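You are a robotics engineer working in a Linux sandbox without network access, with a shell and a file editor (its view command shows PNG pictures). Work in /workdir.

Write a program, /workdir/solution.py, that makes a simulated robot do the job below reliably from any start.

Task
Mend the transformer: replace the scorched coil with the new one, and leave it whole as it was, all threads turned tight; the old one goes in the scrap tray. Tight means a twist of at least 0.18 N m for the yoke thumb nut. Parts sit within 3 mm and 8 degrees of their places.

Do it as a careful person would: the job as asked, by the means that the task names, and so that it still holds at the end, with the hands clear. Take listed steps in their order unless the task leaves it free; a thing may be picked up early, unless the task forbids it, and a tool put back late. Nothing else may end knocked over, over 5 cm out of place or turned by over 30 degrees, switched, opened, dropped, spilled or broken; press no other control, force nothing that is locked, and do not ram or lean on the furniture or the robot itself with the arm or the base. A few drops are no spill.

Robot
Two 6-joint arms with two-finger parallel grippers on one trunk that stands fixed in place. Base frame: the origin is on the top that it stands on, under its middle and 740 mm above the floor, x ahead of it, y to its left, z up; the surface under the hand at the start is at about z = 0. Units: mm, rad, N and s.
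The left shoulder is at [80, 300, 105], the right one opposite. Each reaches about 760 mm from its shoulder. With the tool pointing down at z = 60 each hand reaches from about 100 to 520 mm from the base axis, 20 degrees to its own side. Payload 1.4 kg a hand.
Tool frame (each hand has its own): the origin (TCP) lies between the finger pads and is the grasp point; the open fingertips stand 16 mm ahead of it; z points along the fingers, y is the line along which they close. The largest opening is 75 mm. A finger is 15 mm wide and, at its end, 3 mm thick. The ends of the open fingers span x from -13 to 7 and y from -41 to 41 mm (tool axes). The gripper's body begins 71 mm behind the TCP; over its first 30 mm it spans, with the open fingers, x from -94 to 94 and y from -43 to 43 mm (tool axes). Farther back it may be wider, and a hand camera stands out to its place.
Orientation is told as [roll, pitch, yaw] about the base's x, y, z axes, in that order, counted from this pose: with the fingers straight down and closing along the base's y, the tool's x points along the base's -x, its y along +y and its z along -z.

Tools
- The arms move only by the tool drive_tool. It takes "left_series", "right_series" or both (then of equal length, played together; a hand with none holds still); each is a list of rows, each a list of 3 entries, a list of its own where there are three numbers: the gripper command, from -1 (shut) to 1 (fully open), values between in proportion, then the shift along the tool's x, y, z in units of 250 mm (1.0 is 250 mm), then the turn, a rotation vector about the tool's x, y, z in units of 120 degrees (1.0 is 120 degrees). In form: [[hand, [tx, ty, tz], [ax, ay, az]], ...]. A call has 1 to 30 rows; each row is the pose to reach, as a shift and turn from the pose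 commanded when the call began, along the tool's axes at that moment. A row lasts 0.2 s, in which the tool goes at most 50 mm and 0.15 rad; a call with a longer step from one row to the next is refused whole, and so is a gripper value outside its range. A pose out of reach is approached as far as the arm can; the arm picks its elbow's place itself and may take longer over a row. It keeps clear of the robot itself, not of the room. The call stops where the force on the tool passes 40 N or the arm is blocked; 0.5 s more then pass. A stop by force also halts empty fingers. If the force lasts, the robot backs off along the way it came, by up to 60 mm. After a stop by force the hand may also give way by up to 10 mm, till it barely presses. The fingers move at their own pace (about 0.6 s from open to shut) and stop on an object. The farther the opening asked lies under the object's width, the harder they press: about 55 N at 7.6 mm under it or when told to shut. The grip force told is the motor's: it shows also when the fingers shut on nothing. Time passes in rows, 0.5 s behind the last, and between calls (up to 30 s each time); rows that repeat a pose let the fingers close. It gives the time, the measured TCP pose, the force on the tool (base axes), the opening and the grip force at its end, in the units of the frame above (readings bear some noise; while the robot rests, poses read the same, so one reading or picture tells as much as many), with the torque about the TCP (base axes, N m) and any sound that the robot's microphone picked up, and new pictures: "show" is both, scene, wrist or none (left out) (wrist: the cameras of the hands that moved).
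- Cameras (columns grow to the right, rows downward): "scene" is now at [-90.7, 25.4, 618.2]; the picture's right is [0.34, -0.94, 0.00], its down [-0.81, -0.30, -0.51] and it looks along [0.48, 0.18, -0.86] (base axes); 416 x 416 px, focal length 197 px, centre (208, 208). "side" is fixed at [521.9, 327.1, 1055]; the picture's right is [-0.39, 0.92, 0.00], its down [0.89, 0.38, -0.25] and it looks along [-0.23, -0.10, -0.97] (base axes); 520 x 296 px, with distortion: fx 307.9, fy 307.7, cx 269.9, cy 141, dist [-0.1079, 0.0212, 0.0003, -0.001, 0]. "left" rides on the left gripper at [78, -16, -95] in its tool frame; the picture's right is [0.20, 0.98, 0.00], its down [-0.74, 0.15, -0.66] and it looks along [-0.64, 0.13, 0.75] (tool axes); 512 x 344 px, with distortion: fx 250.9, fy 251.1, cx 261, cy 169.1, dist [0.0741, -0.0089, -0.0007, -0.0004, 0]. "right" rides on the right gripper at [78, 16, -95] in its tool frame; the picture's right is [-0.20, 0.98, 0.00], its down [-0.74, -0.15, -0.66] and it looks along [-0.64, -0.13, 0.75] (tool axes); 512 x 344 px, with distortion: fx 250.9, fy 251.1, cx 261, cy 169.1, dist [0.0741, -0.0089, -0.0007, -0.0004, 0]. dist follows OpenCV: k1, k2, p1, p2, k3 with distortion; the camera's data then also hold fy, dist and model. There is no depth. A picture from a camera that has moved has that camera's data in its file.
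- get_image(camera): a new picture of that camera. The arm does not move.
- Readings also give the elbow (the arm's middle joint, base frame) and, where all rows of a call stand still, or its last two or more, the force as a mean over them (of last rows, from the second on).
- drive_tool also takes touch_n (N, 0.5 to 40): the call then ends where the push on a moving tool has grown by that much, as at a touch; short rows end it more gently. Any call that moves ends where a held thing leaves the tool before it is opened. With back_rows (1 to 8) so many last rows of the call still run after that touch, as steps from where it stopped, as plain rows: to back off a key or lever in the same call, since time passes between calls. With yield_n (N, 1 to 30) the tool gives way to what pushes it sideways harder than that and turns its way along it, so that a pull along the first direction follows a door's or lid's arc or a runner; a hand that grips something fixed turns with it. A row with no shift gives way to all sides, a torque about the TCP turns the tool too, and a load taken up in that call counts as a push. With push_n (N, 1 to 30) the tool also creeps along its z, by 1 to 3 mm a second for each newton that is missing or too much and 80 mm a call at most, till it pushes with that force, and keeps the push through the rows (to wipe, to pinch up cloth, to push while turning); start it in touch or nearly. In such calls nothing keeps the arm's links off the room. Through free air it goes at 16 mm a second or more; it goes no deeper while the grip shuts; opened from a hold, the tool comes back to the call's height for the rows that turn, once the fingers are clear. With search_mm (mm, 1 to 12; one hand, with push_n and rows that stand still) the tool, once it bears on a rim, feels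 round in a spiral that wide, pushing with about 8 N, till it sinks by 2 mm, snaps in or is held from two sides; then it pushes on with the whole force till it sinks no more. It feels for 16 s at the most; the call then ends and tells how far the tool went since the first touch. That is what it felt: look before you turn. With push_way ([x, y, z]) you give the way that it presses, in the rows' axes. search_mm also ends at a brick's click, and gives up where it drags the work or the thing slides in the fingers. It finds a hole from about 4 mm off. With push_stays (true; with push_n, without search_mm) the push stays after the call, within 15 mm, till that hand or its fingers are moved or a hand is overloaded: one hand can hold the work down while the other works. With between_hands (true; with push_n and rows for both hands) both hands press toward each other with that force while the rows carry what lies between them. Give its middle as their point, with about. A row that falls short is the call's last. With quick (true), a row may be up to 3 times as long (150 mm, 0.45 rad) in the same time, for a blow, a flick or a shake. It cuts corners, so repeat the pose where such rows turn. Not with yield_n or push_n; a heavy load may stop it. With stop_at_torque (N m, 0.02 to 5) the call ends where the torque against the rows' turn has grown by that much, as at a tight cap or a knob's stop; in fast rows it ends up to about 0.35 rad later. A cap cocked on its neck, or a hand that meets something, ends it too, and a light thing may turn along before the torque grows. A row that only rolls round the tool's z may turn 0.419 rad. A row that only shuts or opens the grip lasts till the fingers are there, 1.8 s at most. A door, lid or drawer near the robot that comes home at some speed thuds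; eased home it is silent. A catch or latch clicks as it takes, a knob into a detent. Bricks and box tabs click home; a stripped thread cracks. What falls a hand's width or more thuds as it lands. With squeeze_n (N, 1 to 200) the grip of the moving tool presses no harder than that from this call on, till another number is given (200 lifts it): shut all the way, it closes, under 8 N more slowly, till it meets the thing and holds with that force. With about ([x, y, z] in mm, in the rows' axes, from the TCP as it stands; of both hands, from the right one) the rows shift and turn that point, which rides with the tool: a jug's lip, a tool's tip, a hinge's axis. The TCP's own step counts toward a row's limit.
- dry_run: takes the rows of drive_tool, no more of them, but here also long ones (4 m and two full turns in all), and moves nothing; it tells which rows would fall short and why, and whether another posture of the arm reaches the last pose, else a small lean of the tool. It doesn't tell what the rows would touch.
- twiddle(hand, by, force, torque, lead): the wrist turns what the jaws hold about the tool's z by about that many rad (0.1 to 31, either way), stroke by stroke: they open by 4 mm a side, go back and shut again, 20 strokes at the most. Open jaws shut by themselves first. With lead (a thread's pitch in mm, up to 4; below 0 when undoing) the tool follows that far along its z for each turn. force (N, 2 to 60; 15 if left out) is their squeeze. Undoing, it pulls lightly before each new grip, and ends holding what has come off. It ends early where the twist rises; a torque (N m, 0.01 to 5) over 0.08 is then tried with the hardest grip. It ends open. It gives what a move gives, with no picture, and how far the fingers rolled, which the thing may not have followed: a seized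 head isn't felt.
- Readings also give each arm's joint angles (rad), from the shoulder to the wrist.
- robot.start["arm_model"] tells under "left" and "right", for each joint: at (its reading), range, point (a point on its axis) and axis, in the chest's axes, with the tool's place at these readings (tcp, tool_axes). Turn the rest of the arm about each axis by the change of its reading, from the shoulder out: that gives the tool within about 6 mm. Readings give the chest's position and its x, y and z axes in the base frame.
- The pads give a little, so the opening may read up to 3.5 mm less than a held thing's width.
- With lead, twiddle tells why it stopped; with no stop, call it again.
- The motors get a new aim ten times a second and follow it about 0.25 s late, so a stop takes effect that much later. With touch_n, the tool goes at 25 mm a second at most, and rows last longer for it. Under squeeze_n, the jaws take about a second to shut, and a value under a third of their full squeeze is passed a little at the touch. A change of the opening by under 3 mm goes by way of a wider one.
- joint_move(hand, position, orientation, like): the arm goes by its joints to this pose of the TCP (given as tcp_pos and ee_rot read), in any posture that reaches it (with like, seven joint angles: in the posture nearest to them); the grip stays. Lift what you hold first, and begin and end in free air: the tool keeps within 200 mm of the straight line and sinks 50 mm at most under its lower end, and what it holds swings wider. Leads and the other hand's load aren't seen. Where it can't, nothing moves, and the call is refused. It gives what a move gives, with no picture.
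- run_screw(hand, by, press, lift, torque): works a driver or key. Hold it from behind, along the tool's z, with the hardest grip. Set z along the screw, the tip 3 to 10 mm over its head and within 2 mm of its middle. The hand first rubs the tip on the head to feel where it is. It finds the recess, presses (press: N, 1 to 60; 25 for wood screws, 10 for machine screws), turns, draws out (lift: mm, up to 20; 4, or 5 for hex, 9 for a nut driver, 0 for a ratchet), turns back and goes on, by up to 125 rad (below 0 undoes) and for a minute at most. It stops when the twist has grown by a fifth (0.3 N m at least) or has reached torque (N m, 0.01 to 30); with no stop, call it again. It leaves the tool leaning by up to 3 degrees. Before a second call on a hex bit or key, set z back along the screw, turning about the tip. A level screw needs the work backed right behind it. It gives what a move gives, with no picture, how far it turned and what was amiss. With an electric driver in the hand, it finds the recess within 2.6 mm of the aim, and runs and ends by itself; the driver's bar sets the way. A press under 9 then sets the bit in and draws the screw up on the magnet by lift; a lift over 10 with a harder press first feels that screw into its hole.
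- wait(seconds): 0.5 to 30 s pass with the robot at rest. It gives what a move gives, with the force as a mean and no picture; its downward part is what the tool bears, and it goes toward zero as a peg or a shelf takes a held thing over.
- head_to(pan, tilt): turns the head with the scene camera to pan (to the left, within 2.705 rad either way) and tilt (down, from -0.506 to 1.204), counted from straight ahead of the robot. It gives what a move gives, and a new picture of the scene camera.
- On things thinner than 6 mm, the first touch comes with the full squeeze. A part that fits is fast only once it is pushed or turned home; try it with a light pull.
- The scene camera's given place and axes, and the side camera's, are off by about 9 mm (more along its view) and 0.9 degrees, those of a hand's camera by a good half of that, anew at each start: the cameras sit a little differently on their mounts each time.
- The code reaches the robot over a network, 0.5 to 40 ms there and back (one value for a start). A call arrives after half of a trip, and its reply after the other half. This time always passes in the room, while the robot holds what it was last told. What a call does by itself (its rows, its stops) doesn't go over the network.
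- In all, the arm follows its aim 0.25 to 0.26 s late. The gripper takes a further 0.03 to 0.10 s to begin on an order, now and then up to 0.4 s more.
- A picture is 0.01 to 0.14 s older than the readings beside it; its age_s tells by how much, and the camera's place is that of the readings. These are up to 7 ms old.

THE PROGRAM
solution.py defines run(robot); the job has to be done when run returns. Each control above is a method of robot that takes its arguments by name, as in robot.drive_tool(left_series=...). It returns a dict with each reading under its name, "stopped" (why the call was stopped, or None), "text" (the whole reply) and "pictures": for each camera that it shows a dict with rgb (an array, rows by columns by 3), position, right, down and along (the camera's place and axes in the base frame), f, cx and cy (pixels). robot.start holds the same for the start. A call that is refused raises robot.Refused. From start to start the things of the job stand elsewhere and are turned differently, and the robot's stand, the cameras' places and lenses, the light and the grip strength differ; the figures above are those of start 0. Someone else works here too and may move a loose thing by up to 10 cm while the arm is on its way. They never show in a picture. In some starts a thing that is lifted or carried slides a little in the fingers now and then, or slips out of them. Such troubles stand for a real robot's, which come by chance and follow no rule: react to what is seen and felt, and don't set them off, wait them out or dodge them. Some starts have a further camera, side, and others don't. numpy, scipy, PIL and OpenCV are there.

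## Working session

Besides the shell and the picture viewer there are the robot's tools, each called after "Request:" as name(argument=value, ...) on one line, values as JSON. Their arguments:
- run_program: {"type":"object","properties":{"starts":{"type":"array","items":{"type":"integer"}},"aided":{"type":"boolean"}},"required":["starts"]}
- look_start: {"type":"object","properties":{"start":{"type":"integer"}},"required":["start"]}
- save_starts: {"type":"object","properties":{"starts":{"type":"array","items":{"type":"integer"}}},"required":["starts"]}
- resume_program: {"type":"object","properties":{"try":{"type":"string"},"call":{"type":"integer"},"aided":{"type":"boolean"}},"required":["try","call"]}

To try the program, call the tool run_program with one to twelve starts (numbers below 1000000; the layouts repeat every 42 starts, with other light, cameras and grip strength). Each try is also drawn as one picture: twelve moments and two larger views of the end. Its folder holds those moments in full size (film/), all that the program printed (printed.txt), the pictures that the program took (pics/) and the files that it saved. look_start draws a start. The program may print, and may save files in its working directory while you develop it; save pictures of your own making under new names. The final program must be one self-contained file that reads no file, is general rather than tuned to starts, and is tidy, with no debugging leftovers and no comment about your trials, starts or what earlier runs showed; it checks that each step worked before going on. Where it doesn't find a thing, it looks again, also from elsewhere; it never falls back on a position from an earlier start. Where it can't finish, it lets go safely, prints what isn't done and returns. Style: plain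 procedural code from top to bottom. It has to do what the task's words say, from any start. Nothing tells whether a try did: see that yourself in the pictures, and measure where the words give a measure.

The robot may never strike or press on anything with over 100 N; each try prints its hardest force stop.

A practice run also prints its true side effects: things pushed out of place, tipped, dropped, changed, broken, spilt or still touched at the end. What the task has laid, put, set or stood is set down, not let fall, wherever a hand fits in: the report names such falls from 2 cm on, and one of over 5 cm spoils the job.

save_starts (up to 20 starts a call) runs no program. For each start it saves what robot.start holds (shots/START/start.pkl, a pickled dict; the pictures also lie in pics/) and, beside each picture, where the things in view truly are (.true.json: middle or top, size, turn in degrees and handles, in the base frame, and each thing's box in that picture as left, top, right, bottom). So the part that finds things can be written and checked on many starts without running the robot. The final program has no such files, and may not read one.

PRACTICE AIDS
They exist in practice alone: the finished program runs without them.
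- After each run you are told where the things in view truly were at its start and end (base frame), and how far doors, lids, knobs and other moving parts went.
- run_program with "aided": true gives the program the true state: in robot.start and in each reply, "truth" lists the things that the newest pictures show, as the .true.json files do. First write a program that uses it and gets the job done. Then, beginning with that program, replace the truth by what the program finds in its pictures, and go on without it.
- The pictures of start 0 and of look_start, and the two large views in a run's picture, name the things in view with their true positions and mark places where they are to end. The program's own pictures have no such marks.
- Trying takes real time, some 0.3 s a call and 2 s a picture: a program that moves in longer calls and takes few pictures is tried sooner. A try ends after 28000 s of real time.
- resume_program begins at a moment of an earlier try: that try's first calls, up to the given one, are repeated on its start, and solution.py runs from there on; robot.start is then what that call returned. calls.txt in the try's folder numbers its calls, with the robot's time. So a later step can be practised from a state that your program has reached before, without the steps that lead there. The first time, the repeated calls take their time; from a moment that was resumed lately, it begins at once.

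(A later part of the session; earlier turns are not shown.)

```bash
cd /workdir && cat src/f_*.py
```

```text
# ---------------------------------------------------------------- finding things with a hand's camera

HAND_DOUBT = np.array([3, 3, 3, 0.012, 0.012, 0.012])  # how far a hand may be from where it is believed to be
PLANE = np.mgrid[-300:900:5, -900:900:5, 0:1].transpose(1, 2, 3, 0)[:, :, 0].astype(float)


def place_camera(arm, view):
    """Note where the camera was for this picture, by what is now known of the arm, and what it held before it."""
    view["hand"] = forward(arm, view["joints"] + arm["offset"])[0]
    view["camera"] = view["hand"] @ arm["mount"]
    view["fingers"] = [(fingers(round(view["gap"]), 1.5), inv(arm["mount"]))]
    return view


def look(arm):
    view = make_view(drive(arm, [arm["aim"]], show="wrist")["pictures"][arm["name"]])
    view.update(joints=arm["joints"], gap=arm["gap"])
    return place_camera(arm, view)


def in_the_way(view, others):
    back = inv(view["camera"])
    return view["fingers"] + [(body, back @ place) for body, place in others]


def hand_spread(view, place, hand):
    """How the likely errors of the hand's pose show as twists of a thing at this place."""
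    return adjoint(inv(place) @ view["hand"] @ pose((-20, 0, -50))) * hand


def locate(view, body, guess, own, hand, others):
    """Fit a shape near `guess`, given the likely errors of its own pose and of the hand's."""
    spread = np.c_[np.diag(own), hand_spread(view, guess, hand)]
    spread = np.linalg.cholesky(spread @ spread.T + 1e-10 * np.eye(6))
    guess, others = inv(view["camera"]) @ guess, in_the_way(view, others)
    seen, found, information = fine_fit(view, body, rough_fit(view, body, guess, others, spread), others, spread, guess)
    return view["camera"] @ seen, found, information


def patches(view, thing):
    """The places over the bench where the picture has most of a thing's paints."""
    ahead = carry(inv(view["camera"]), PLANE + UP * thing["mark"][2])
    pixels = project(view, ahead)
    shown = within(view, pixels) & (norm(ahead[..., :2], axis=-1) < 1.5 * ahead[..., 2])
    share = cv2.GaussianBlur(read(view["paint"][thing["paints"]].sum(0), pixels) * shown, (0, 0), thing["spot"] / 5)
    peaks = (share == cv2.dilate(share, np.ones((7, 7)))) & (share > 0.04)
    return PLANE[peaks][np.argsort(-share[peaks])[:8]]


def spot(things, view, thing, doubt):
    """Search a whole picture for a thing that stands upright on the bench. Gives how sure that is, and the fit."""
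    body, others = body_of(things, thing), surroundings(things, thing)
    back, hiding = inv(view["camera"]), in_the_way(view, others)
    own = np.r_[[thing["spot"] / 3 + 3] * 2, 0, 0, 0, 0.15]
    guesses = [flat(*patch, yaw) @ pose(np.multiply(thing["mark"], (-1, -1, 0))) for patch in patches(view, thing)
               for yaw in np.arange(0, 2 * np.pi / thing["turns"] - 0.01, np.pi / 9)]
    guesses.sort(key=lambda guess: -match(view, body, back @ guess, hiding))
    best = (0.0, None, None)
    for guess in guesses[:3] + [guess @ flat(0, 0, 0, np.pi) for guess in guesses[:1] if thing["turns"] == 1]:
        place, found, information = locate(view, body, guess, own, HAND_DOUBT * doubt, others)
        sure = found * match(view, body, back @ place, hiding)
        log('   spot', thing['name'], show(place), round(found, 2), round(sure, 2))
        if sure > best[0] and lowest(body, place) > -6 * doubt and lean_of(place) < 0.15:
            best = (sure, place, information)
    return best


def calibrate_camera(arm, views):
    """Find how the camera sits on its mount, from the outline of the open fingers."""
    guess, spread = inv(arm["mount"]), adjoint(arm["mount"]) * (3, 3, 6, 0.005, 0.005, 0.005)
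    fits = []
    for view in views:
        body = fingers(round(view["gap"], 1))
        fits.append(fine_fit(view, body, rough_fit(view, body, guess, [], spread), [], spread, guess))
    best = sorted(fits, key=lambda fit: -fit[1])[:3]
    log('fingers', np.array([f[1] for f in fits]), six(twist_of(best[0][0] @ arm['mount'])))
    if best[1][1] > 0.5:
        arm["mount"] = inv(guess @ twist(np.median([twist_of(inv(guess) @ fit[0]) for fit in best], axis=0)))


def learn_offsets(arm, view, place, information):
    """Refine the joints' reading errors from where the arm's landmark is seen: one step of a Kalman filter.
    Its state is those errors and the landmark's x, y and yaw. Gives the landmark's corrected place."""
    if arm["anchor"] is None:
        arm["anchor"] = flat(place[0, 3], place[1, 3], 0, yaw_of(place))
        arm["doubt"] = block_diag(arm["doubt"][:6, :6], np.diag(np.square([50, 50, 0.3])))
    anchor, tcp, from_hand = arm["anchor"], view["hand"][:3, 3], inv(view["hand"]) @ place
    error = anchor @ inv(place)
    miss = np.r_[carry(error, tcp) - tcp, turn_of(error[:3, :3])]
    slope = np.c_[forward(arm, view["joints"] + arm["offset"])[1], -np.eye(6)[:, :2],
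                  -np.r_[np.cross(UP, tcp - anchor[:3, 3]), UP]]
    lever = adjoint(pose(-tcp) @ place)
    noise = np.diag(np.square([0.8] * 3 + [0.006] * 3)) + 4 * lever @ inv(information + 1e-3 * np.eye(6)) @ lever.T
    doubt = arm["doubt"] + np.diag(np.square([0.0005] * 6 + [0.1, 0.1, 0.001]))
    weight = inv(slope @ doubt @ slope.T + noise)
    if miss @ weight @ miss > 60:
        arm["anchor"] = None
        return place
    step = doubt @ slope.T @ weight @ miss
    arm["doubt"] = doubt - doubt @ slope.T @ weight @ slope @ doubt
    arm["offset"] = arm["offset"] + step[:6]
    arm["anchor"] = flat(anchor[0, 3] + step[6], anchor[1, 3] + step[7], 0, yaw_of(anchor) + step[8])
    arm["pose"] = forward(arm, arm["joints"] + arm["offset"])[0]
    return place_camera(arm, view)["hand"] @ from_hand


def follow_load(things, arm, view):
    """Correct by a picture how the hand's load sits in the fingers, in which it may slide and swivel."""
    load, others = arm["load"], in_the_way(view, surroundings(things))
    body, first, last = load["thing"]["body"], inv(arm["mount"]) @ load["seized"], inv(arm["mount"]) @ load["in_hand"]
    spread = adjoint(inv(load["seized"])) * (1.2, 0.7, 4, 0.012, 0.05, 0.012)
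    seen, found, _ = fine_fit(view, body, rough_fit(view, body, last, others, spread), others, spread, first)
    log('  load', round(found, 2), 'slid', six(twist_of(arm['mount'] @ seen @ inv(load["seized"]))))
    if found > 0.45:
        load["in_hand"] = arm["mount"] @ seen


def watch(things, arm, thing, doubt=1.0):
    """Take a picture, and correct by it the place of this thing, unless it is hidden, and of the hand's load."""
    view, load = look(arm), arm["load"]
    thing = things["transformer"] if mounted(thing) else thing
    body, others = body_of(things, thing), surroundings(things, thing)
    held = [(load["thing"]["body"], arm["pose"] @ load["in_hand"])] if load else []
    own = np.array([1, 1, 0, 0, 0, 0.5 / body["size"][0]]) * doubt ** 2
    own[:3] += thing["fallen"]
    place, found, information = locate(view, body, thing["place"], own, HAND_DOUBT * doubt, others + held)
    log('  watch', thing['name'], round(found, 2), show(place), arm['offset'] * 1000)
    shown = [(body, place)]
    if not information.any():
        return view
    if found < 0.52:
        overlay(view, shown, 'lost')
        thing["missing"] = True
        thing["fallen"] |= "rests" in thing and arm["landmark"] == "transformer"
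        raise Setback(f"the {thing['name']} isn't where it was")
    thing["place"] = place
    if load:
        follow_load(things, arm, view)
        shown.append((load['thing']['body'], arm["pose"] @ load["in_hand"]))
        log('     on thing', six(twist_of(inv(place) @ arm["pose"] @ load["in_hand"])))
    overlay(view, shown, 'watch')
    if thing["name"] == arm["landmark"] and not thing["fallen"] and not (load and load["thing"]["name"] == "yoke"):
        place = learn_offsets(arm, view, place, information)
    thing["place"] = place if thing["name"] == "transformer" else settled(thing, place)
    return view


def seen_on_seat(things, view, part, rise):
    """Where a part shows on the transformer, counted from its seat; None if it isn't seated at about this rise."""
    seat = things["transformer"]["place"] @ part["seat"]
    place, found, _ = locate(view, part["body"], lifted(seat, rise), (1.5, 1.5, 2.5, 0.02, 0.02, 0.03),
                             np.zeros(6), surroundings(things, part))
    on = inv(seat) @ place
    log('  on seat', part['name'], round(found, 2), six(twist_of(on)))
    seated = found > 0.5 and norm(on[:2, 3]) < 3 and abs(on[2, 3] - rise) < 3 and lean_of(on) < 0.07
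    return on if seated else None


def note_seated(things, arm, part, doubt):
    """Look whether a loose part is on its leg or its studs, and note it there if so."""
    view = watch(things, arm, things["transformer"], doubt)
    for rise in (THREAD, 1.5) if "thread" in part else (0.0,):
        on = seen_on_seat(things, view, part, rise)
        if on is not None:
            play = flat(on[0, 3], on[1, 3], 0, yaw_of(on)) if part["turns"] == 4 else np.eye(4)
            part.update(place=None, rise=rise, play=play, missing=False, fallen=False)
            return True
    return False


# ---------------------------------------------------------------- finding a part that may lie anyhow

def skin(body, count=240):
    """Points spread over a shape's surface, with their normals and paints."""
    points, paints = [], []
    for axes in Rotation.random(60, RANDOM).as_matrix():
        seen = pose((0, 0, 2000), axes)
        rays = np.c_[RANDOM.uniform(-1, 1, (300, 2)) * norm(body["size"]) / 2000, np.ones(300)]
        depth, hit = cast(body, seen, rays)
        points += list(carry(inv(seen), (rays * depth[:, None])[np.isfinite(depth)]))
        paints += list(body["paints"][hit[np.isfinite(depth)]])
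    pick = RANDOM.permutation(len(points))[:count]
    points, alone = np.array(points)[pick], [(body, np.eye(4))]
    normals = np.array([clearance(alone, points + 0.01 * e) - clearance(alone, points) for e in np.eye(3)]).T
    return points, normals / norm(normals, axis=1)[:, None], np.array(paints)[pick]


def surprises(arm, view, room):
    """On a coarse grid of pixels: how much better each paint explains the picture than the known things do, and
    the depth of those things."""
    height, width = view["rgb"].shape[:2]
    pixels = np.mgrid[0:height:2, 0:width:2].transpose(1, 2, 0)[..., ::-1].astype(float)
    lens = np.array([[view["f"], 0, view["cx"]], [0, view["fy"], view["cy"]], [0, 0, 1]])
    ways = cv2.undistortPoints(pixels.reshape(-1, 1, 2), lens, view["dist"])[:, 0]
    rays = np.c_[ways, np.ones(len(ways))]
    depth = view["camera"][2, 3] / np.maximum(-rays @ view["camera"][2, :3], 0.05)
    paint = np.where(crowding(arm, carry(view["camera"], rays * depth[:, None])) < 0.6, BENCH, OTHER)
    for body, seen in in_the_way(view, room):
        reach, hit = cast(body, seen, rays)
        paint, depth = np.where(reach < depth, body["paints"][hit], paint), np.minimum(reach, depth)
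    paint, likely = paint.reshape(pixels.shape[:2]), view["paint"][:, ::2, ::2]
    expected = np.array([cv2.dilate(np.uint8(paint == k), np.ones((5, 5))) for k in range(METAL + 1)])
    gains = np.float32(0.8 * likely + 0.2 - 1.2 * (likely * expected).sum(0))
    gains = np.where(expected[OTHER], gains * 0.4 - 0.25, gains)
    return np.array([cv2.GaussianBlur(gain, (0, 0), 1) for gain in gains]), depth.reshape(paint.shape)


def gain_at(view, gains, depth, paints, points):
    """The gain of a paint at the pixel of each point, or 0 where it is hidden; and its depth."""
    ahead = carry(inv(view["camera"]), points)
    pixels = project(view, ahead)
    shown = within(view, pixels, 1) & (np.abs(ahead[..., :2]).max(-1) < 1.5 * ahead[..., 2])
    x, y = np.moveaxis(np.rint(pixels / 2 * shown[..., None]).astype(int), -1, 0)
    return gains[paints, y, x] * (shown & (ahead[..., 2] < depth[y, x] + 6)), np.maximum(ahead[..., 2], 20)


def likely_poses(arm, views, part, room):
    """For each way in which a part may rest, the pose in which it covers most of what the known things don't explain."""
    sights = [(view, *surprises(arm, view, room)) for view in views]
    skins = {roll: skin(looks(part, rolled(part, roll))) for roll in part["rests"]}

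    def merit(states, roll):
        """A state is the part's middle, its roll beyond `roll`, its pitch and its yaw."""
        points, normals, paints = skins[roll]
        axes = Rotation.from_euler("xyz", states[:, 3:] + (roll, 0, 0)).as_matrix().transpose(0, 2, 1)
        places, total = (points - UP * part["middle"]) @ axes + states[:, None, :3], 0
        for view, gains, depth in sights:
            gain, ahead = gain_at(view, gains, depth, paints, places)
            facing = np.maximum(((normals @ axes) * (view["camera"][:3, 3] - places)).sum(-1), 0)
            total = total + (np.where(places[..., 2] < -5, -1, gain) * facing / ahead ** 3).sum(1)
        return total * np.exp(-0.3 * (states[:, 3:5] ** 2).sum(1))

    cells = np.vstack([PLANE[norm(PLANE - arm["base"], axis=-1) < 580] + UP * z for z in range(10, 130, 15)])
    votes = sum(gain_at(view, gains[part["paints"]].max(0)[None], depth, 0, cells)[0] for view, gains, depth in sights)
    best = np.argsort(-votes)[:20000]
    best = best[(votes[best] > 0.1) & ((cells[best, 2] < 30) | (clearance(room, cells[best]) < part["spot"] + 10))]
    steps, poses = np.r_[1, 1, 1, part["sway"] / part["body"]["size"][[1, 0]], 1 / part["body"]["size"][0]], []
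    for roll in part["rests"] if len(best) else ():
        middles = cells[RANDOM.choice(best, 3000, p=votes[best] ** 4 / np.sum(votes[best] ** 4))]
        states = np.c_[middles, RANDOM.normal(0, 0.15 * part["sway"], (3000, 2)), RANDOM.uniform(0, 2 * np.pi, 3000)]
        states = states[np.argsort(-merit(states, roll))[:20]]
        for size in np.geomspace(9, 1, 24):
            moves = RANDOM.normal(size=(20, 20, 6)) * steps * size * np.linspace(0, 1, 20)[:, None, None]
            merits = merit((states + moves).reshape(-1, 6), roll).reshape(20, 20)
            states = (states + moves)[merits.argmax(0), np.arange(20)]
        state = states[merits.max(0).argmax()]
        poses.append(pose(state[:3], Rotation.from_euler("xyz", state[3:] + (roll, 0, 0)).as_matrix())
                     @ pose(-UP * part["middle"]))
        log('   likely', round(roll, 1), show(poses[-1]), round(merits.max() * 1000, 2))
    return poses


def likeness(view, body, place, room):
    """How well a shape's outline fits the picture, at the best of some small shifts."""
    seen, shifts = inv(view["camera"]) @ place, np.mgrid[-7:8, -7:8].T.reshape(-1, 1, 2)
    points, outward, inner, outer = outline(view, body, seen, in_the_way(view, room))
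    sides = [project(view, carry(seen, points + outward * k)) + shifts for k in (-1.5, 1.5)]
    return contrast(view["paint"], inner, outer, *sides).sum(1).max() / max(len(points), 20)


def fit_all(views, part, place, room):
    """Fit a part to several pictures at once. Gives how sure that is, and its pose."""
    body = looks(part, place)
    for doubt in (3, 1.5):
        own, weights, pull = np.r_[1, 1, 1, 0.6 / body["size"][[1, 0, 0]]] * doubt, 0, 0
        for view in views:
            seen, found, information = locate(view, body, place, own, HAND_DOUBT, room)
            spread = hand_spread(view, place, HAND_DOUBT * 0.6)
            weight = found * inv(4 * inv(information + 1e-3 * np.eye(6)) + spread @ spread.T)
            weights, pull = weights + weight, pull + weight @ twist_of(inv(place) @ seen)
        place = place @ twist(np.linalg.solve(weights + np.diag(0.1 / own ** 2), pull))
    sure = []
    for view in views:
        seen, found, _ = locate(view, body, place, np.zeros(6), HAND_DOUBT * 0.7, room)
        sure.append(found * match(view, body, inv(view["camera"]) @ seen, in_the_way(view, room)))
    log('   fit', part['name'], show(place), np.array(sure))
    return sum(sure) / (np.count_nonzero(sure) + 0.5), place


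def unravel(things, arm, views, part):
    """The pose of a part that may lie anyhow, and how sure it is."""
    room, fits = surroundings(things, part), [(0.0, None)]
    for place in likely_poses(arm, views, part, room):
        body, middle = looks(part, place), pose(carry(place, UP * part["middle"]))
        guesses = [turned @ inv(middle) @ place for turned in turnings(middle, 24)]
        guess = max(guesses, key=lambda guess: sum(likeness(view, body, guess, room) for view in views))
        fits.append(fit_all(views, part, guess, room))
    return max(fits, key=lambda fit: fit[0])


# ---------------------------------------------------------------- looking round

def lookout(arm, way, yaw):
    """A pose close to the arm's base from which the camera overlooks the bench."""
    return aloft(arm, leaned(arm, pose(arm["base"] + heading(way) * 140) @ gripping(165, yaw), 0.15))


def draw_in(arm):
    """Bring the hand close to the arm's base. While the room is unknown, the fingers are nearly shut for that."""
    grip = arm["grip"]
    if not arm["views"]:
        set_gap(arm, 10)
    travel(arm, lookout(arm, azimuth(arm, arm["pose"]), yaw_of(arm["pose"][:3, :3] @ DOWN_AXES)))
    arm["grip"] = grip


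def withdraw(arm):
    travel(arm, lookout(arm, 0, 0))


def give_way(arm):
    """Draw the hand in, and turn the arm away from the other one as far as the room is known to be free."""
    draw_in(arm)
    ways = np.sign(arm["base"][1]) * np.array([0.9, 0.6, 0.3] if arm["views"] else [])
    asides = [aside for aside in (lookout(arm, way, way) for way in ways) if crowding(arm, hand_points(arm, aside)).sum() < 1]
    travel(arm, asides[0] if asides else lookout(arm, 0, 0))


def sweep(arm):
    """Draw the hand in, and take pictures of the bench all round the arm."""
    inward, views = -np.sign(arm["base"][1]), []
    draw_in(arm)
    for way, yaw in ((0.3, -1.2), (0.3, -0.45), (0.3, 0.3), (0.9, 0.9), (1.3, 1.6)):
        travel(arm, lookout(arm, way * inward, yaw * inward))
        views.append(look(arm))
    if not arm["views"]:
        calibrate_camera(arm, views)
    arm["views"] += views
    return views


def viewpoint(things, arm, point, side, near):
    """A free pose from which the camera looks at a point from this side; if `near`, as low as the room allows."""
    room, way, choices = surroundings(things), azimuth(arm, pose(point)), []
    for height in (point[2] + 40, point[2] + 75, 165) if near else (165,):
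        for drawn_in in range(0, 400, 40):
            ground = point * (1, 1, 0) - heading(way + side) * 0.35 * (height - point[2]) - heading(way) * drawn_in
            hand = pose(ground) @ gripping(height, way + side)
            hand = aloft(arm, hand) if height >= 165 else hand
            cramped = np.clip(1 - clearance(room, carry(hand, HAND)) / 35, 0, 2).sum() * (height < 165)
            crowded = crowding(arm, hand_points(arm, hand)).sum()
            if crowded < 3 and radius(arm, hand) > 120 and in_reach(arm, hand) and not behind_trunk(arm, hand):
                choices.append((crowded + 5 * cramped + height / 100 + drawn_in / 60
                                + max(0, radius(arm, hand) - 350) / 40, hand))
    return min(choices, key=lambda choice: choice[0], default=(0, lookout(arm, way, way + side)))[1]


def look_at(things, arm, point, near=False):
    """Pictures of a point from three sides."""
    arm["grip"], views = 1.0, []
    for side in (0, 1.2, -1.2):
        travel(arm, viewpoint(things, arm, point, side, near))
        views.append(look(arm))
    return views


def examine(things, arm, part, views):
    """Look in these pictures for a part that may lie anyhow, and then make sure of it from close by."""
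    sure, place = unravel(things, arm, views, part)
    log('unravel far', part['name'], round(sure, 2), place is not None and show(place))
    if sure > 0.12:
        views = look_at(things, arm, carry(place, UP * part["middle"]), "thread" in part)
        sure, place = unravel(things, arm, views, part)
        log('unravel near', part['name'], round(sure, 2), place is not None and show(place))
    if place is not None: [overlay(v, [(looks(part, place), place)], 'fall%d' % k) for k, v in enumerate(views)]
    if sure > 0.25:
        part.update(place=settled(part, place), missing=False)
    return sure > 0.25


def pick_out(things, arm, thing, views):
    """Look for a thing in these pictures of the arm, and note its place. Tells whether it was found."""
    views = [place_camera(arm, view) for view in views]
    if thing["fallen"]:
        return examine(things, arm, thing, views)
    sightings = [(*spot(things, view, thing, 2 if arm["landmark"] else 4), view) for view in views]
    sure, place, information, view = max(sightings, key=lambda sighting: sighting[0])
    log('pick out', thing['name'], arm['name'], np.array([s[0] for s in sightings]), place is not None and show(place))
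    if place is not None: overlay(view, [(body_of(things, thing), place)], 'spot_' + thing['name'][:4].strip())
    if sure < 0.25:
        return False
    if arm["landmark"] in (None, thing["name"]):
        arm.update(landmark=thing["name"], anchor=None)
        place = learn_offsets(arm, view, place, information)
    thing.update(place=settled(thing, place), missing=False)
    thing.setdefault("home", thing["place"])
    return True


def refresh(things, arm):
    for view in arm["views"]:
        place_camera(arm, view)
    update_map(arm, things)


def search(things, arms, thing):
    """Look for a thing all over the bench, with one arm after the other."""
    for arm in arms:
        views = sweep(arm)
        refresh(things, arm)
        found = pick_out(things, arm, thing, views)
        refresh(things, arm)
        withdraw(arm)
        if found:
            return
    thing["fallen"] = "rests" in thing and thing["place"] is not None
    raise Setback(f"the {thing['name']} is nowhere to be seen")


def survey(things, arms):
    """Find the things, put the arm that is nearer to the transformer first, and learn its reading errors."""
    core = things["transformer"]
    search(things, arms, core)
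    arms.sort(key=lambda arm: radius(arm, core["place"]))
    arm = arms[0]
    if arm["landmark"] is None:
        search(things, [arm], core)
    for along, yaw in ((0, 0), (70, 1.2), (-70, -1.2)):
        over = core["place"] @ pose((along, 0, 0))
        yaw += azimuth(arm, over)
        travel(arm, aloft(arm, flat(*(over[:2, 3] - 25 * heading(yaw)[:2])) @ gripping(165, yaw)))
        if along == 0 and not pick_out(things, arm, core, [look(arm)]):
            raise Setback("the transformer isn't where it was")
        arm["views"].append(watch(things, arm, core, 2.5))
    for name in ("tray", "new coil"):
        if not pick_out(things, arm, things[name], arm["views"]):
            withdraw(arm)
            search(things, arms[::-1], things[name])
    refresh(things, arm)
```

```bash
cd /workdir && cat src/g_*.py
```

```text
# ---------------------------------------------------------------- choosing grips and places

def opening(part):
    return min(75, part["width"] + 22)


def scraping(room, hand, gap):
    """How close the hand comes to the bench and the things on it. Its fingertips may come closer than the rest."""
    body = gripper(gap)
    own = body["edges"][::5, :3]
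    others = np.vstack([UP * 500] + [carry(inv(hand) @ place, other["edges"][::4, :3]) for other, place in room])
    others, points = others[norm(others + UP * 70, axis=1) < 125], carry(hand, own)
    spaces = np.r_[np.minimum(clearance(room, points), points[:, 2] + 3 * (own[:, 2] > 0)),
                   clearance([(body, np.eye(4))], others)]
    margins = np.interp(np.r_[own[:, 2], others[:, 2]], (-50, 0), (9, 3.5))
    return 5 * np.clip(1 - spaces / margins, 0, 3).max() ** 2


def awkwardness(arm, room, part, hands):
    """How cramped and how far out of reach these poses of the hand are, and how like those that have failed."""
    cost = sum(2.5 * np.exp(-norm(twist_of(inv(tried) @ hands[0]) / (60, 60, 60, 0.5, 0.5, 0.5))) for tried in arm["tried"])
    return cost + sum(crowding(arm, hand_points(arm, hand)).sum() + scraping(room, hand, opening(part))
                      + 100 * max(0, 0.045 - posture(arm, hand)[1]) for hand in hands)


def goals(things, arm, part, where):
    """The poses in which a part may end on the transformer or in the tray."""
    if where == "transformer":
        return turnings(things[where]["place"] @ lifted(part["seat"], part.get("thread", 0)), part["turns"])
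    tray = things[where]["place"]
    return turnings(pose(UP * TRAY_FLOOR - heading(azimuth(arm, tray)) * 10) @ tray, 12)


def best_goal(things, arm, part, where, grasp):
    """The handiest of those poses with this grasp, and its cost. All else being equal, the part isn't turned."""
    room, rise = surroundings(things, part), part["entry"] + 6 if where == "transformer" else 10
    return min(((awkwardness(arm, room, part, [goal @ grasp, lifted(goal @ grasp, rise)]) + 0.3 * (k > 0), goal)
                for k, goal in enumerate(goals(things, arm, part, where))), key=lambda choice: choice[0])


def askew(arm, hand):
    return abs(wrap(yaw_of(hand[:3, :3] @ DOWN_AXES) - azimuth(arm, hand)))


def plan_grasp(things, arm, part, where):
    """The tool's pose on a part that suits both its present place and the one it is to go to."""
    place, room, choices = place_of(things, part), surroundings(things, part), []
    for tilt in np.arange(-0.3, 0.85 if where == "bench" and not mounted(part) else 0.45, 0.1):
        later = 0 if where == "bench" else best_goal(things, arm, part, where, gripping(part["grip"], 0, tilt))[0]
        for grasp in [turned @ gripping(part["grip"], 0, tilt) for turned in turnings(np.eye(4), part["turns"])]:
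            hand = place @ grasp
            now = awkwardness(arm, room, part, [hand, lifted(hand, part["entry"] + 6 if mounted(part) else 25)])
            choices.append((now + later + 4 * abs(tilt) + 0.15 * askew(arm, hand), grasp))
    cost, grasp = min(choices, key=lambda choice: choice[0])
    log('grasp', part['name'], where, round(cost, 2), 'yaw', round(yaw_of(grasp[:3, :3] @ DOWN_AXES), 2), 'tilt', round(np.arccos(-grasp[2, 2]), 2))
    return grasp


def least_roll(part, grasp, side):
    """The roll nearest to upright at which a part can be set down, gripped from `side`; None if there is none."""
    for roll in np.linspace(0, -side, 1 + int(abs(side) / 0.04)):
        hand = lying(part, roll) @ grasp
        if hand[2, 2] < -0.5 and scraping([], hand, part["width"] + 4) < 1:
            return roll
    return None


def plan_rescue(things, arm, part):
    """For a part that has toppled or lies cramped: a grasp, and the roll at which it can then be set down."""
    room, choices = surroundings(things, part), []
    if part["turns"] == 2:
        grasps = [(side, gripping(part["grip"] + 6 * (side != 0), 0, tilt))
                  for side in np.arange(-2, 3) * np.pi / 2 for tilt in np.arange(-0.4, 0.9, 0.2)]
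    else:
        grasps = [(side, gripping(part["grip"], np.pi / 2)) for side in np.arange(-26, 27) * 0.12]
    for side, grasp in grasps:
        grasp = rolled(part, side) @ grasp
        places = [place for place in turnings(part["place"], part["turns"])
                  if (place @ grasp)[2, 2] < -0.55 and in_reach(arm, place @ grasp)]
        roll = least_roll(part, grasp, side) if places else None
        for place in places if roll is not None else ():
            hand = place @ grasp
            cost = awkwardness(arm, room, part, [hand, backed(hand, 30), backed(hand, 70)]) + 0.15 * askew(arm, hand)
            cost += 2 * (1 + hand[2, 2]) + 4 * hand[2, 1] ** 2 + np.interp(abs(roll), (0.2, 0.8, 1.75, 2), (0, 4, 7, 13))
            choices.append((cost, place, grasp, roll))
    cost, place, grasp, roll = min(choices, key=lambda choice: choice[0], default=(np.inf, None, None, None))
    if cost > 45:
        raise Setback(f"the {part['name']} lies so that it can't be gripped")
    log('rescue', part['name'], round(cost, 2), 'lean', round(lean_of(place), 2), '->', round(roll, 2), 'hand', show(place @ grasp @ pose(axes=DOWN_AXES)), 'scraping', round(scraping(room, place @ grasp, opening(part)), 2))
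    part["place"] = place
    return grasp, roll


def free_place(things, arm, user):
    """A free place on the bench for the arm's load, from which the arm `user` can take it again."""
    load, room = arm["load"], surroundings(things)
    part, rest = load["thing"], lying(load["thing"], load["roll"])
    half_x, half_y = part["body"]["size"][:2] + 12
    foot = np.array([(x, y, 5) for x in np.linspace(-half_x, half_x, 2 + int(half_x / 15)) for y in (-half_y, half_y)])
    grasp, choices = rest @ load["grasp"], []
    for reach in range(170, 400, 20):
        for way in np.arange(-1.7, 1.7, 0.08):
            middle = pose(user["base"] + heading(way) * reach)
            later = crowding(user, hand_points(user, middle @ gripping(part["grip"], way))).sum() * (user is not arm)
            way_there = np.linspace(arm["pose"][:3, 3] * (1, 1, 0), middle[:3, 3], 14) + UP * 8
            carrying = apart(middle, arm["pose"]) * (0.001 + 0.008 * np.mean(clearance(room, way_there) < 25))
            for yaw in (-1.6, -1.1, -0.55, 0, 0.55, 1.1, 1.6):
                place = middle @ flat(0, 0, 0, azimuth(arm, middle) + yaw - yaw_of(grasp[:3, :3] @ DOWN_AXES))
                hand, feet = hand_points(arm, place @ grasp), carry(place, foot)
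                cost = (crowding(arm, hand).sum() + 2 * crowding(user, feet).sum() + later + 0.15 * abs(yaw)
                        + np.sum(np.clip(1 - clearance(room, np.vstack([hand, feet])) / 45, 0, 2) ** 2)
                        + apart(place, things["transformer"]["place"]) / 1500 + carrying
                        + max(0, radius(arm, place) - 300) / 200 + max(0, reach - 300) / 200)
                choices.append((cost, place))
    choices.sort(key=lambda choice: choice[0])
    for cost, place in choices[:600]:
        if in_reach(arm, place @ grasp, lifted(place @ grasp, 25)) and not behind_trunk(user, place):
            log('free place', part['name'], round(cost, 2), show(place))
            return place @ rest
    raise Setback(f"there is no free place for the {part['name']}")


def behind_trunk(arm, place):
    """Whether the arm would come close to the robot's trunk in reaching for this place."""
    return min(norm(point) for point in np.linspace(arm["base"][:2], place[:2, 3], 30)) < 105


def plan_strokes(things, arm, nut):
    """The least tilt of the hand that gives long strokes on a nut, and the yaws between which they run."""
    place = things["transformer"]["place"] @ lifted(nut["seat"], THREAD + nut["entry"] + 3)
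    best = (0.0, 0.0, 0.0)
    for tilt in np.arange(0, 0.56, 0.08):
        low = None
        for yaw in azimuth(arm, place) - yaw_of(place) + np.linspace(-1.85, 1.85, 21):
            if in_reach(arm, place @ gripping(nut["grip"], yaw, tilt)):
                low = yaw if low is None else low
                best = max(best, (tilt, low, yaw), key=lambda strokes: round(strokes[2] - strokes[1], 2))
            else:
                low = None
        if best[2] - best[1] > 2.5:
            break
    log('strokes', np.array(best), 'radius', round(radius(arm, place)))
    if best[2] - best[1] < 0.7:
        raise Setback(f"the {nut['name']} is out of reach")
    return best
```

```bash
cd /workdir && cat src/h_*.py
```

```text
# ---------------------------------------------------------------- turning the nuts

TIGHT, FIRM = 0.36, 0.5  # the twist that a nut needs and the one it is turned to: N m as read, with the friction


def approach(things, arm, part, grasp):
    """Bring the open fingers round a part, looking at it on the way."""
    planned = place_of(things, part)
    hand, arm["grip"] = planned @ grasp, opening(part) / 37.5 - 1
    travel(arm, aloft(arm, backed(hand, np.clip(SAFE_HEIGHT - hand[2, 3], 0, 70 if part["fallen"] else 130))))
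    near = part["body"]["size"][2] + 24 - part["grip"] + 8 * part["fallen"]
    for length, doubt in [(70, 2)] * part["fallen"] + [(near, 2 if part["fallen"] else 2.5), (0, 1), (0, 1)]:
        watch(things, arm, part, doubt)
        if apart(place_of(things, part), planned) > 40:
            raise Setback(f"the {part['name']} has been moved")
        alike = turnings(place_of(things, part), 180 if "thread" in part and part["fallen"] else part["turns"])
        place = max(alike, key=lambda turned: turned[:3, 0] @ planned[:3, 0])
        if not mounted(part):
            part["place"] = place
        move(arm, backed(place @ grasp, length) if part["fallen"] else lifted(place @ grasp, length))


def check_grip(things, arm, part):
    if arm["gap"] < part["width"] - 10:
        part.update(place=place_of(things, part), rise=None, missing=True, fallen=True)
    if not -5.5 < arm["gap"] - part["width"] < 3:
        raise Setback(f"the fingers have missed the {part['name']}")


def seize(things, arm, part):
    set_gap(arm, 0)
    check_grip(things, arm, part)


def stroke(things, arm, nut, yaws, rises, tilt, gap, spin=0.37, **options):
    """Set the fingers to `gap`, then turn the hand about a nut's stud."""
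    seat = things["transformer"]["place"] @ nut["seat"]
    count = max(1, int(np.ceil(abs(yaws[1] - yaws[0]) / spin)))
    postures = [posture(arm, eased(arm, seat @ gripping(nut["grip"] + rise, yaw, tilt)))[0]
                for yaw, rise in np.linspace(*zip(yaws, rises), count + 1)[1:]]
    drive(arm, [arm["aim"]] + lead(arm, postures), gap, quick=True, **options)
    if gap == 0:
        check_grip(things, arm, nut)
    if arm["stopped"] and "stop_at_torque" not in options:
        raise Setback(f"the {nut['name']} doesn't turn: {arm['stopped']}")


def comes_free(things, arm, nut, grasp):
    """Pull lightly at the nut in the fingers, and tell whether it comes along."""
    hand, height = place_of(things, nut) @ grasp, arm["pose"][2, 3]
    move(arm, lifted(hand, 8), 4, free=False)
    log('  pull', round(arm["pose"][2, 3] - height, 1))
    if arm["pose"][2, 3] - height > 4:
        return True
    move(arm, hand, 4, free=False)
    return False


def unscrew(things, arm, nut):
    """Turn a nut off its thread, slowly where it comes loose. Gives the grasp in which the fingers then hold it."""
    tilt, low, high = plan_strokes(things, arm, nut)
    grasp = gripping(nut["grip"], low, tilt)
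    approach(things, arm, nut, grasp)
    seize(things, arm, nut)
    if nut["rise"] == THREAD and comes_free(things, arm, nut, grasp):
        return grasp
    for count in range(int(3 * THREAD / LEAD / (high - low))):
        end = min(high, low + (THREAD - nut["rise"]) / LEAD + 1.2)
        rises, grasp = (nut["rise"], min(nut["rise"] + (end - low) * LEAD, THREAD)), gripping(nut["grip"], end, tilt)
        stroke(things, arm, nut, (low, end), rises, tilt, 0, 0.37 if rises[1] < THREAD - 0.1 else 0.15)
        nut["rise"] = rises[1]
        if nut["rise"] == THREAD and comes_free(things, arm, nut, grasp):
            return grasp
        if count % 4 == 0:
            watch(things, arm, nut)
        stroke(things, arm, nut, (end, low), (nut["rise"],) * 2, tilt, 42)
    raise Setback(f"the {nut['name']} doesn't come off")


def follow_nut(things, arm, nut):
    """Look at a nut that is being turned down, and note it if it has stayed higher than was reckoned."""
    view = watch(things, arm, nut)
    on = seen_on_seat(things, view, nut, nut["rise"])
    on = seen_on_seat(things, view, nut, THREAD) if on is None else on
    if on is not None and on[2, 3] > nut["rise"] + 1.8:
        nut["rise"] = min(THREAD, on[2, 3] - 0.5)


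def turn_tight(things, arm, nut, yaw, tilt):
    """Turn a seated nut on in small steps till it is firm or the fingers slip. Tells whether it is tight then."""
    watch(things, arm, nut)
    move(arm, place_of(things, nut) @ gripping(nut["grip"], yaw, tilt))
    seize(things, arm, nut)
    last, most = 0.0, 0.0
    for turned in np.arange(1, 19) * 0.035:
        stroke(things, arm, nut, (yaw, yaw - turned), (nut["rise"],) * 2, tilt, None, 1.0)
        last, most = arm["torque"][2], max(most, (last + arm["torque"][2]) / 2)
        log('  twist', last)
        if most > FIRM:
            break
    log('TIGHT' if most >= TIGHT else 'NOT TIGHT', most)
    if most < TIGHT:
        stroke(things, arm, nut, (yaw - turned, yaw), (nut["rise"],) * 2, tilt, 42)
        nut["rise"] -= turned * LEAD
    return most >= TIGHT


def turn_down(things, arm, nut, least):
    """Turn a nut down its stud till it is tight or, by the count of its turns, at the rise `least`."""
    tilt, low, high = plan_strokes(things, arm, nut)
    approach(things, arm, nut, gripping(nut["grip"], high, tilt))
    for count in range(int(3 * THREAD / LEAD / (high - low))):
        end = max(low, high - (nut["rise"] - least) / LEAD)
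        rises = np.array([nut["rise"], nut["rise"] - (high - end) * LEAD])
        press = 3 if rises[0] > THREAD - PITCH else 0
        spin = 0.37 if 1.3 < rises[1] and rises[0] < THREAD - 0.3 else 0.135
        stroke(things, arm, nut, (high, end), rises - press, tilt, 0, spin, stop_at_torque=0.25)
        hand, midway, stopped = inv(place_of(things, nut)) @ arm["pose"], (end + high) / 2, arm["stopped"]
        yaw = midway + wrap(yaw_of(hand[:3, :3] @ DOWN_AXES) - midway)
        nut["rise"] -= (high - yaw) * LEAD
        log('  rise', round(nut["rise"], 2))
        if stopped:
            relax(arm)
        if count % 4 == 3 or stopped:
            follow_nut(things, arm, nut)
        if stopped and nut["rise"] > 2.5:
            stroke(things, arm, nut, (yaw, high), (nut["rise"],) * 2, tilt, 0)
            nut["rise"] += (high - yaw) * LEAD
            continue
        if nut["rise"] > least + 0.05:
            stroke(things, arm, nut, (yaw, high), (nut["rise"],) * 2, tilt, 42)
            nut["tight"] = bool(stopped) and turn_tight(things, arm, nut, high, tilt)
        if nut["tight"] or nut["rise"] <= least + 0.05:
            relax(arm)
            set_gap(arm, 45)
            move(arm, lifted(arm["pose"], 22), free=False)
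            return
    raise Setback(f"the {nut['name']} doesn't go down its thread")


# ---------------------------------------------------------------- taking and putting

def plan_pick(things, arm, part, where):
    """A grasp that suits `where` a part is to go. One that has toppled or lies cramped has to go to the bench first:
    then the roll at which it is to be set down there is given too."""
    if mounted(part):
        return plan_grasp(things, arm, part, where), None
    if lean_of(part["place"]) < 0.2 and (lies_free(things, part) or not part["fallen"]):
        grasp = plan_grasp(things, arm, part, where)
        if scraping(surroundings(things, part), part["place"] @ grasp, opening(part)) < 2.5:
            return grasp, None
    part["fallen"] = True
    return plan_rescue(things, arm, part)


def pick_up(things, arm, part, where):
    """Take a part from the bench or off the transformer."""
    roll, miss = None, np.zeros(3)
    if mounted(part) and "thread" in part:
        grasp = unscrew(things, arm, part)
    else:
        grasp, roll = plan_pick(things, arm, part, where)
        arm["tried"].append(place_of(things, part) @ grasp)
        part["missing"] = part["fallen"]
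        approach(things, arm, part, grasp)
        seize(things, arm, part)
        miss = (inv(arm["pose"]) @ place_of(things, part) @ grasp)[:3, 3] * (1, 0, 1)
    hand, seized = place_of(things, part) @ grasp, pose(miss) @ inv(grasp)
    if roll is None:
        stations = [lifted(hand, part["entry"] + 12 if mounted(part) else 25)]
    else:
        stations = [lifted(hand, 6), lifted(backed(hand, 70), 6)]
    arm["load"] = {"thing": part, "where": where if roll is None else "bench", "grasp": grasp, "roll": roll or 0.0,
                   "rescued": roll is not None, "seized": seized, "in_hand": seized, "sag": arm["sag"]}
    part.update(place=None, rise=None, missing=False, fallen=False)
    arm["tried"] = []
    for station in stations:
        move(arm, station, 5, free=False)
    update_map(arm, things)


def let_go(arm):
    """Open the fingers round a load that stands on something, and draw them clear of it."""
    load, arm["load"] = arm["load"], None
    part, arm["sag"] = load["thing"], load["sag"]
    part.update(place=arm["pose"] @ load["in_hand"], missing=True, fallen=True)
    relax(arm)
    set_gap(arm, part["width"] + (10 if load["rescued"] else 18))
    way = -arm["pose"][:3, 2] if load["rescued"] else UP
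    move(arm, pose(way * (part["body"]["size"][2] + 26 - part["grip"])) @ arm["pose"], free=False)


def set_down(things, arm, user):
    """Set the load down in the tray, or on a free place of the bench from which the arm `user` can take it."""
    load, tray = arm["load"], things["tray"]
    part, grasp = load["thing"], load["grasp"]
    if load["where"] == "tray":
        travel(arm, aloft(arm, best_goal(things, arm, part, "tray", grasp)[1] @ grasp))
        watch(things, arm, tray, 2.5)
        place = best_goal(things, arm, part, "tray", grasp)[1]
    else:
        place = free_place(things, arm, user)
        travel(arm, aloft(arm, place @ grasp))
        follow_load(things, arm, look(arm))
    hand = eased(arm, place @ inv(load["in_hand"]))
    hand = lifted(hand, lowest(part["body"], place) - lowest(part["body"], hand @ load["in_hand"]))
    travel(arm, lifted(hand, 60))
    move(arm, lifted(hand, 20))
    touch_down(arm, hand)
    log('set down', part['name'], show(arm["pose"] @ load["in_hand"]), round(arm["pose"][2, 3] - hand[2, 3], 1))
    let_go(arm)
    if not load["rescued"]:
        part.update(missing=False, fallen=False, place=flat(*part["place"][:3, 3], yaw_of(part["place"])))
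        try:
            watch(things, arm, part, 1.5)
        finally:
            part["fallen"] = part["missing"]


def rub(arm, middle, shifts):
    follow(arm, [posture(arm, eased(arm, pose(shift) @ middle))[0] for shift in shifts], free=False)


def feel_round(arm, middle, reach, start):
    """Rub the load to and fro through the tool pose `middle`, each time in a new direction."""
    rub(arm, middle, [heading(start + phase / 4) * reach * np.sin(phase) for phase in np.linspace(0, 4 * np.pi, 29)[1:]])


def work_in(arm):
    """Let the yoke bear with its own weight, and rub it about, so that it doesn't hang on the studs' shoulders."""
    middle, arm["sag"] = arm["pose"], arm["load"]["sag"]
    lines = [way * 8 * np.sin(phase) for way in middle[:3, :2].T for phase in np.linspace(0, 2 * np.pi, 15)[1:]]
    rub(arm, middle, lines + [heading(phase) * (10 - phase / 2) for phase in np.linspace(0, 20, 45)])


def fit_on(things, arm):
    """Put the load on its leg or its studs."""
    load, core = arm["load"], things["transformer"]
    part, entry = load["thing"], load["thing"]["entry"]
    seat = inv(core["place"]) @ best_goal(things, arm, part, "transformer", load["grasp"])[1]
    ends = np.outer((-1, 1), part["body"]["size"] * (1, 0, 0))

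    def hand(height):
        return core["place"] @ lifted(seat, height) @ inv(load["in_hand"])

    def seen():
        """How far the load is beside its seat, and how far its higher end is above it."""
        watch(things, arm, core)
        on = inv(core["place"] @ seat) @ arm["pose"] @ load["in_hand"]
        return norm(on[:2, 3]), carry(on, ends)[:, 2].max()

    travel(arm, aloft(arm, hand(0)))
    watch(things, arm, core, 2.5)
    for attempt in range(3):
        for height in (entry + 13, entry + 7):
            move(arm, hand(height))
            watch(things, arm, core)
        middle = hand(0)
        move(arm, hand(entry - 6), 2.5, free=False)
        middle[2, 3], (beside, above) = arm["pose"][2, 3], seen()
        for k, start in enumerate((0, 0.4, 0.2, 0.6)):
            if above < entry - 2.5:
                break
            log('FEEL', k)
            feel_round(arm, lifted(middle, -3 - k), 3.5 + k, start + attempt)
            beside, above = seen()
        if above < entry - 2.5 and beside < 3.5:
            touch_down(arm, hand(0))
            if seen()[1] < 3:
                if part["name"] == "yoke":
                    work_in(arm)
                let_go(arm)
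                if note_seated(things, arm, part, 1):
                    return
                raise Setback(f"the {part['name']} hasn't stayed on its seat")
        move(arm, lifted(arm["pose"], entry + 7 - above), 5, free=False)
    load["where"] = "bench"
    raise Setback(f"the {part['name']} doesn't go on")


# ---------------------------------------------------------------- the job

def lies_free(things, part):
    """Whether a part lies on the bench, clear of all other things."""
    if mounted(part):
        return False
    outline_below = carry(part["place"], part["body"]["edges"][:, :3]) * (1, 1, 0) + UP * 2
    return clearance(surroundings(things, part), outline_below).min() > 8


def is_at(things, part, where):
    if where == "transformer" or mounted(part):
        return where == "transformer" and mounted(part)
    if where == "bench":
        return lies_free(things, part)
    middle = carry(inv(things["tray"]["place"]) @ part["place"], UP * part["middle"])
    return bool(np.all(np.abs(middle) < (55, 40, 37)))


def find_again(things, arms, thing):
    """Find a thing that isn't where it was, if that is so."""
    if not thing["missing"]:
        return
    if thing["fallen"]:
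        arm, seat = arms[0], things["transformer"]["place"] @ thing["seat"]
        if apart(thing["place"], seat) < 50:
            travel(arm, aloft(arm, flat(*seat[:3, 3]) @ gripping(165 - seat[2, 3], azimuth(arm, seat))))
            if note_seated(things, arm, thing, 2.5):
                return
    arm = min(arms, key=lambda arm: radius(arm, thing["place"]) - 200 * (arm is arms[0]) + 200 * (not arm["views"]))
    if arm is not arms[0]:
        withdraw(arms[0])
    if not pick_out(things, arm, thing, look_at(things, arm, thing["place"][:3, 3] * (1, 1, 0) + UP * 20)):
        withdraw(arm)
        search(things, arms, thing)
    elif arm is not arms[0]:
        withdraw(arm)


def take(things, arms, part, where):
    """Pick a part up. One that lies awkwardly is first put in a handy place, by the arm that is nearer to it."""
    arm = arms[0]
    far = not mounted(part) and (radius(arm, part["place"]) > 420 or behind_trunk(arm, part["place"])
                                 or len(arm["tried"]) > 1)
    if far:
        arm = min(arms, key=lambda arm: radius(arm, part["place"]))
    if arm is not arms[0]:
        withdraw(arms[0])
        if arm["landmark"] != part["name"]:
            search(things, [arm], part)
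    refresh(things, arm)
    pick_up(things, arm, part, "bench" if far else where)


def bring(things, arms, name, where):
    """Bring a part to the bench, the tray or the transformer."""
    part = things[name]
    for _ in range(8):
        if not any(arm["load"] for arm in arms):
            find_again(things, arms, part)
            if is_at(things, part, where):
                return
            take(things, arms, part, where)
        arm = arms[0] if arms[0]["load"] else arms[1]
        if arm["load"]["where"] == "transformer":
            fit_on(things, arm)
        else:
            set_down(things, arm, arms[0])
        if arm is not arms[0]:
            withdraw(arm)
        update_map(arms[0], things)
    raise Setback(f"the {name} doesn't get to the {where}")


def screw_on(things, arms, name):
    """Put a nut on and run it down to the yoke, but no farther: alone, it would only lever the yoke's far end up."""
    bring(things, arms, name, "transformer")
    turn_down(things, arms[0], things[name], 0.1)


def tighten(things, arms, name):
    """Turn a nut tight. If it isn't within a turn past its seat, it may have stayed higher than was reckoned."""
    nut = things[name]
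    bring(things, arms, name, "transformer")
    nut.update(tight=False, rise=max(nut["rise"], -0.5))
    turn_down(things, arms[0], nut, -1.2)
    if not nut["tight"]:
        raise Setback(f"the {name} doesn't get tight")


def back_off(arms):
    """After a setback: empty fingers open, a hand that is low rises, and an arm that hinders the other gives way."""
    for arm in arms:
        if arm["views"]:
            relax(arm)
            if not arm["load"]:
                set_gap(arm, max(arm["gap"] + 18, 45))
            rise = SAFE_HEIGHT - underside(arm, arm["pose"])
            if rise > 10:
                move(arm, backed(arm["pose"], min(60, rise)) if not arm["load"] else lifted(arm["pose"], min(60, rise)), free=False)
    for arm in arms:
        if arm["in_the_way"]:
            arm["in_the_way"] = False
            give_way(arm)


def persist(things, arms, step, *what):
    """Do a step, trying it again after a setback."""
    for attempt in range(8):
        try:
            if attempt:
                back_off(arms)
                find_again(things, arms, things["transformer"])
                find_again(things, arms, things["tray"])
            log('STEP', step.__name__, what)
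            return step(things, arms, *what)
        except Setback as setback:
            print(f"Setback: {setback}.")
            log('SETBACK', setback)
    raise Setback("it went wrong again and again")


def clear_away(things, arms):
    """Set down whatever a hand still holds, and draw the hands back."""
    for arm in arms:
        for _ in range(3):
            try:
                back_off([arm])
                if arm["load"]:
                    arm["load"]["where"] = "bench"
                    set_down(things, arm, arm)
                if arm["views"]:
                    withdraw(arm)
                break
            except Setback as setback:
                print(f"Setback: {setback}.")


STEPS = [("find the things", survey),
         ("take the first nut off", bring, "first nut", "bench"),
         ("take the second nut off", bring, "second nut", "bench"),
         ("lift the yoke off", bring, "yoke", "bench"),
         ("put the scorched coil in the tray", bring, "old coil", "tray"),
         ("put the new coil on", bring, "new coil", "transformer"),
         ("put the yoke back", bring, "yoke", "transformer"),
         ("screw the first nut on", screw_on, "first nut"),
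         ("screw the second nut on", screw_on, "second nut"),
         ("tighten the second nut", tighten, "second nut"),
         ("tighten the first nut", tighten, "first nut")]


def run(robot):
    things, arms = make_things(), make_arms(robot)
    report = "The transformer is mended."
    for count, (_, *step) in enumerate(STEPS):
        try:
            persist(things, arms, *step)
            save(things, arms, count + 1)
        except Setback:
            report = "Not done: " + "; ".join(title for title, *_ in STEPS[count:]) + "."
            break
    clear_away(things, arms)
    print(report)
```

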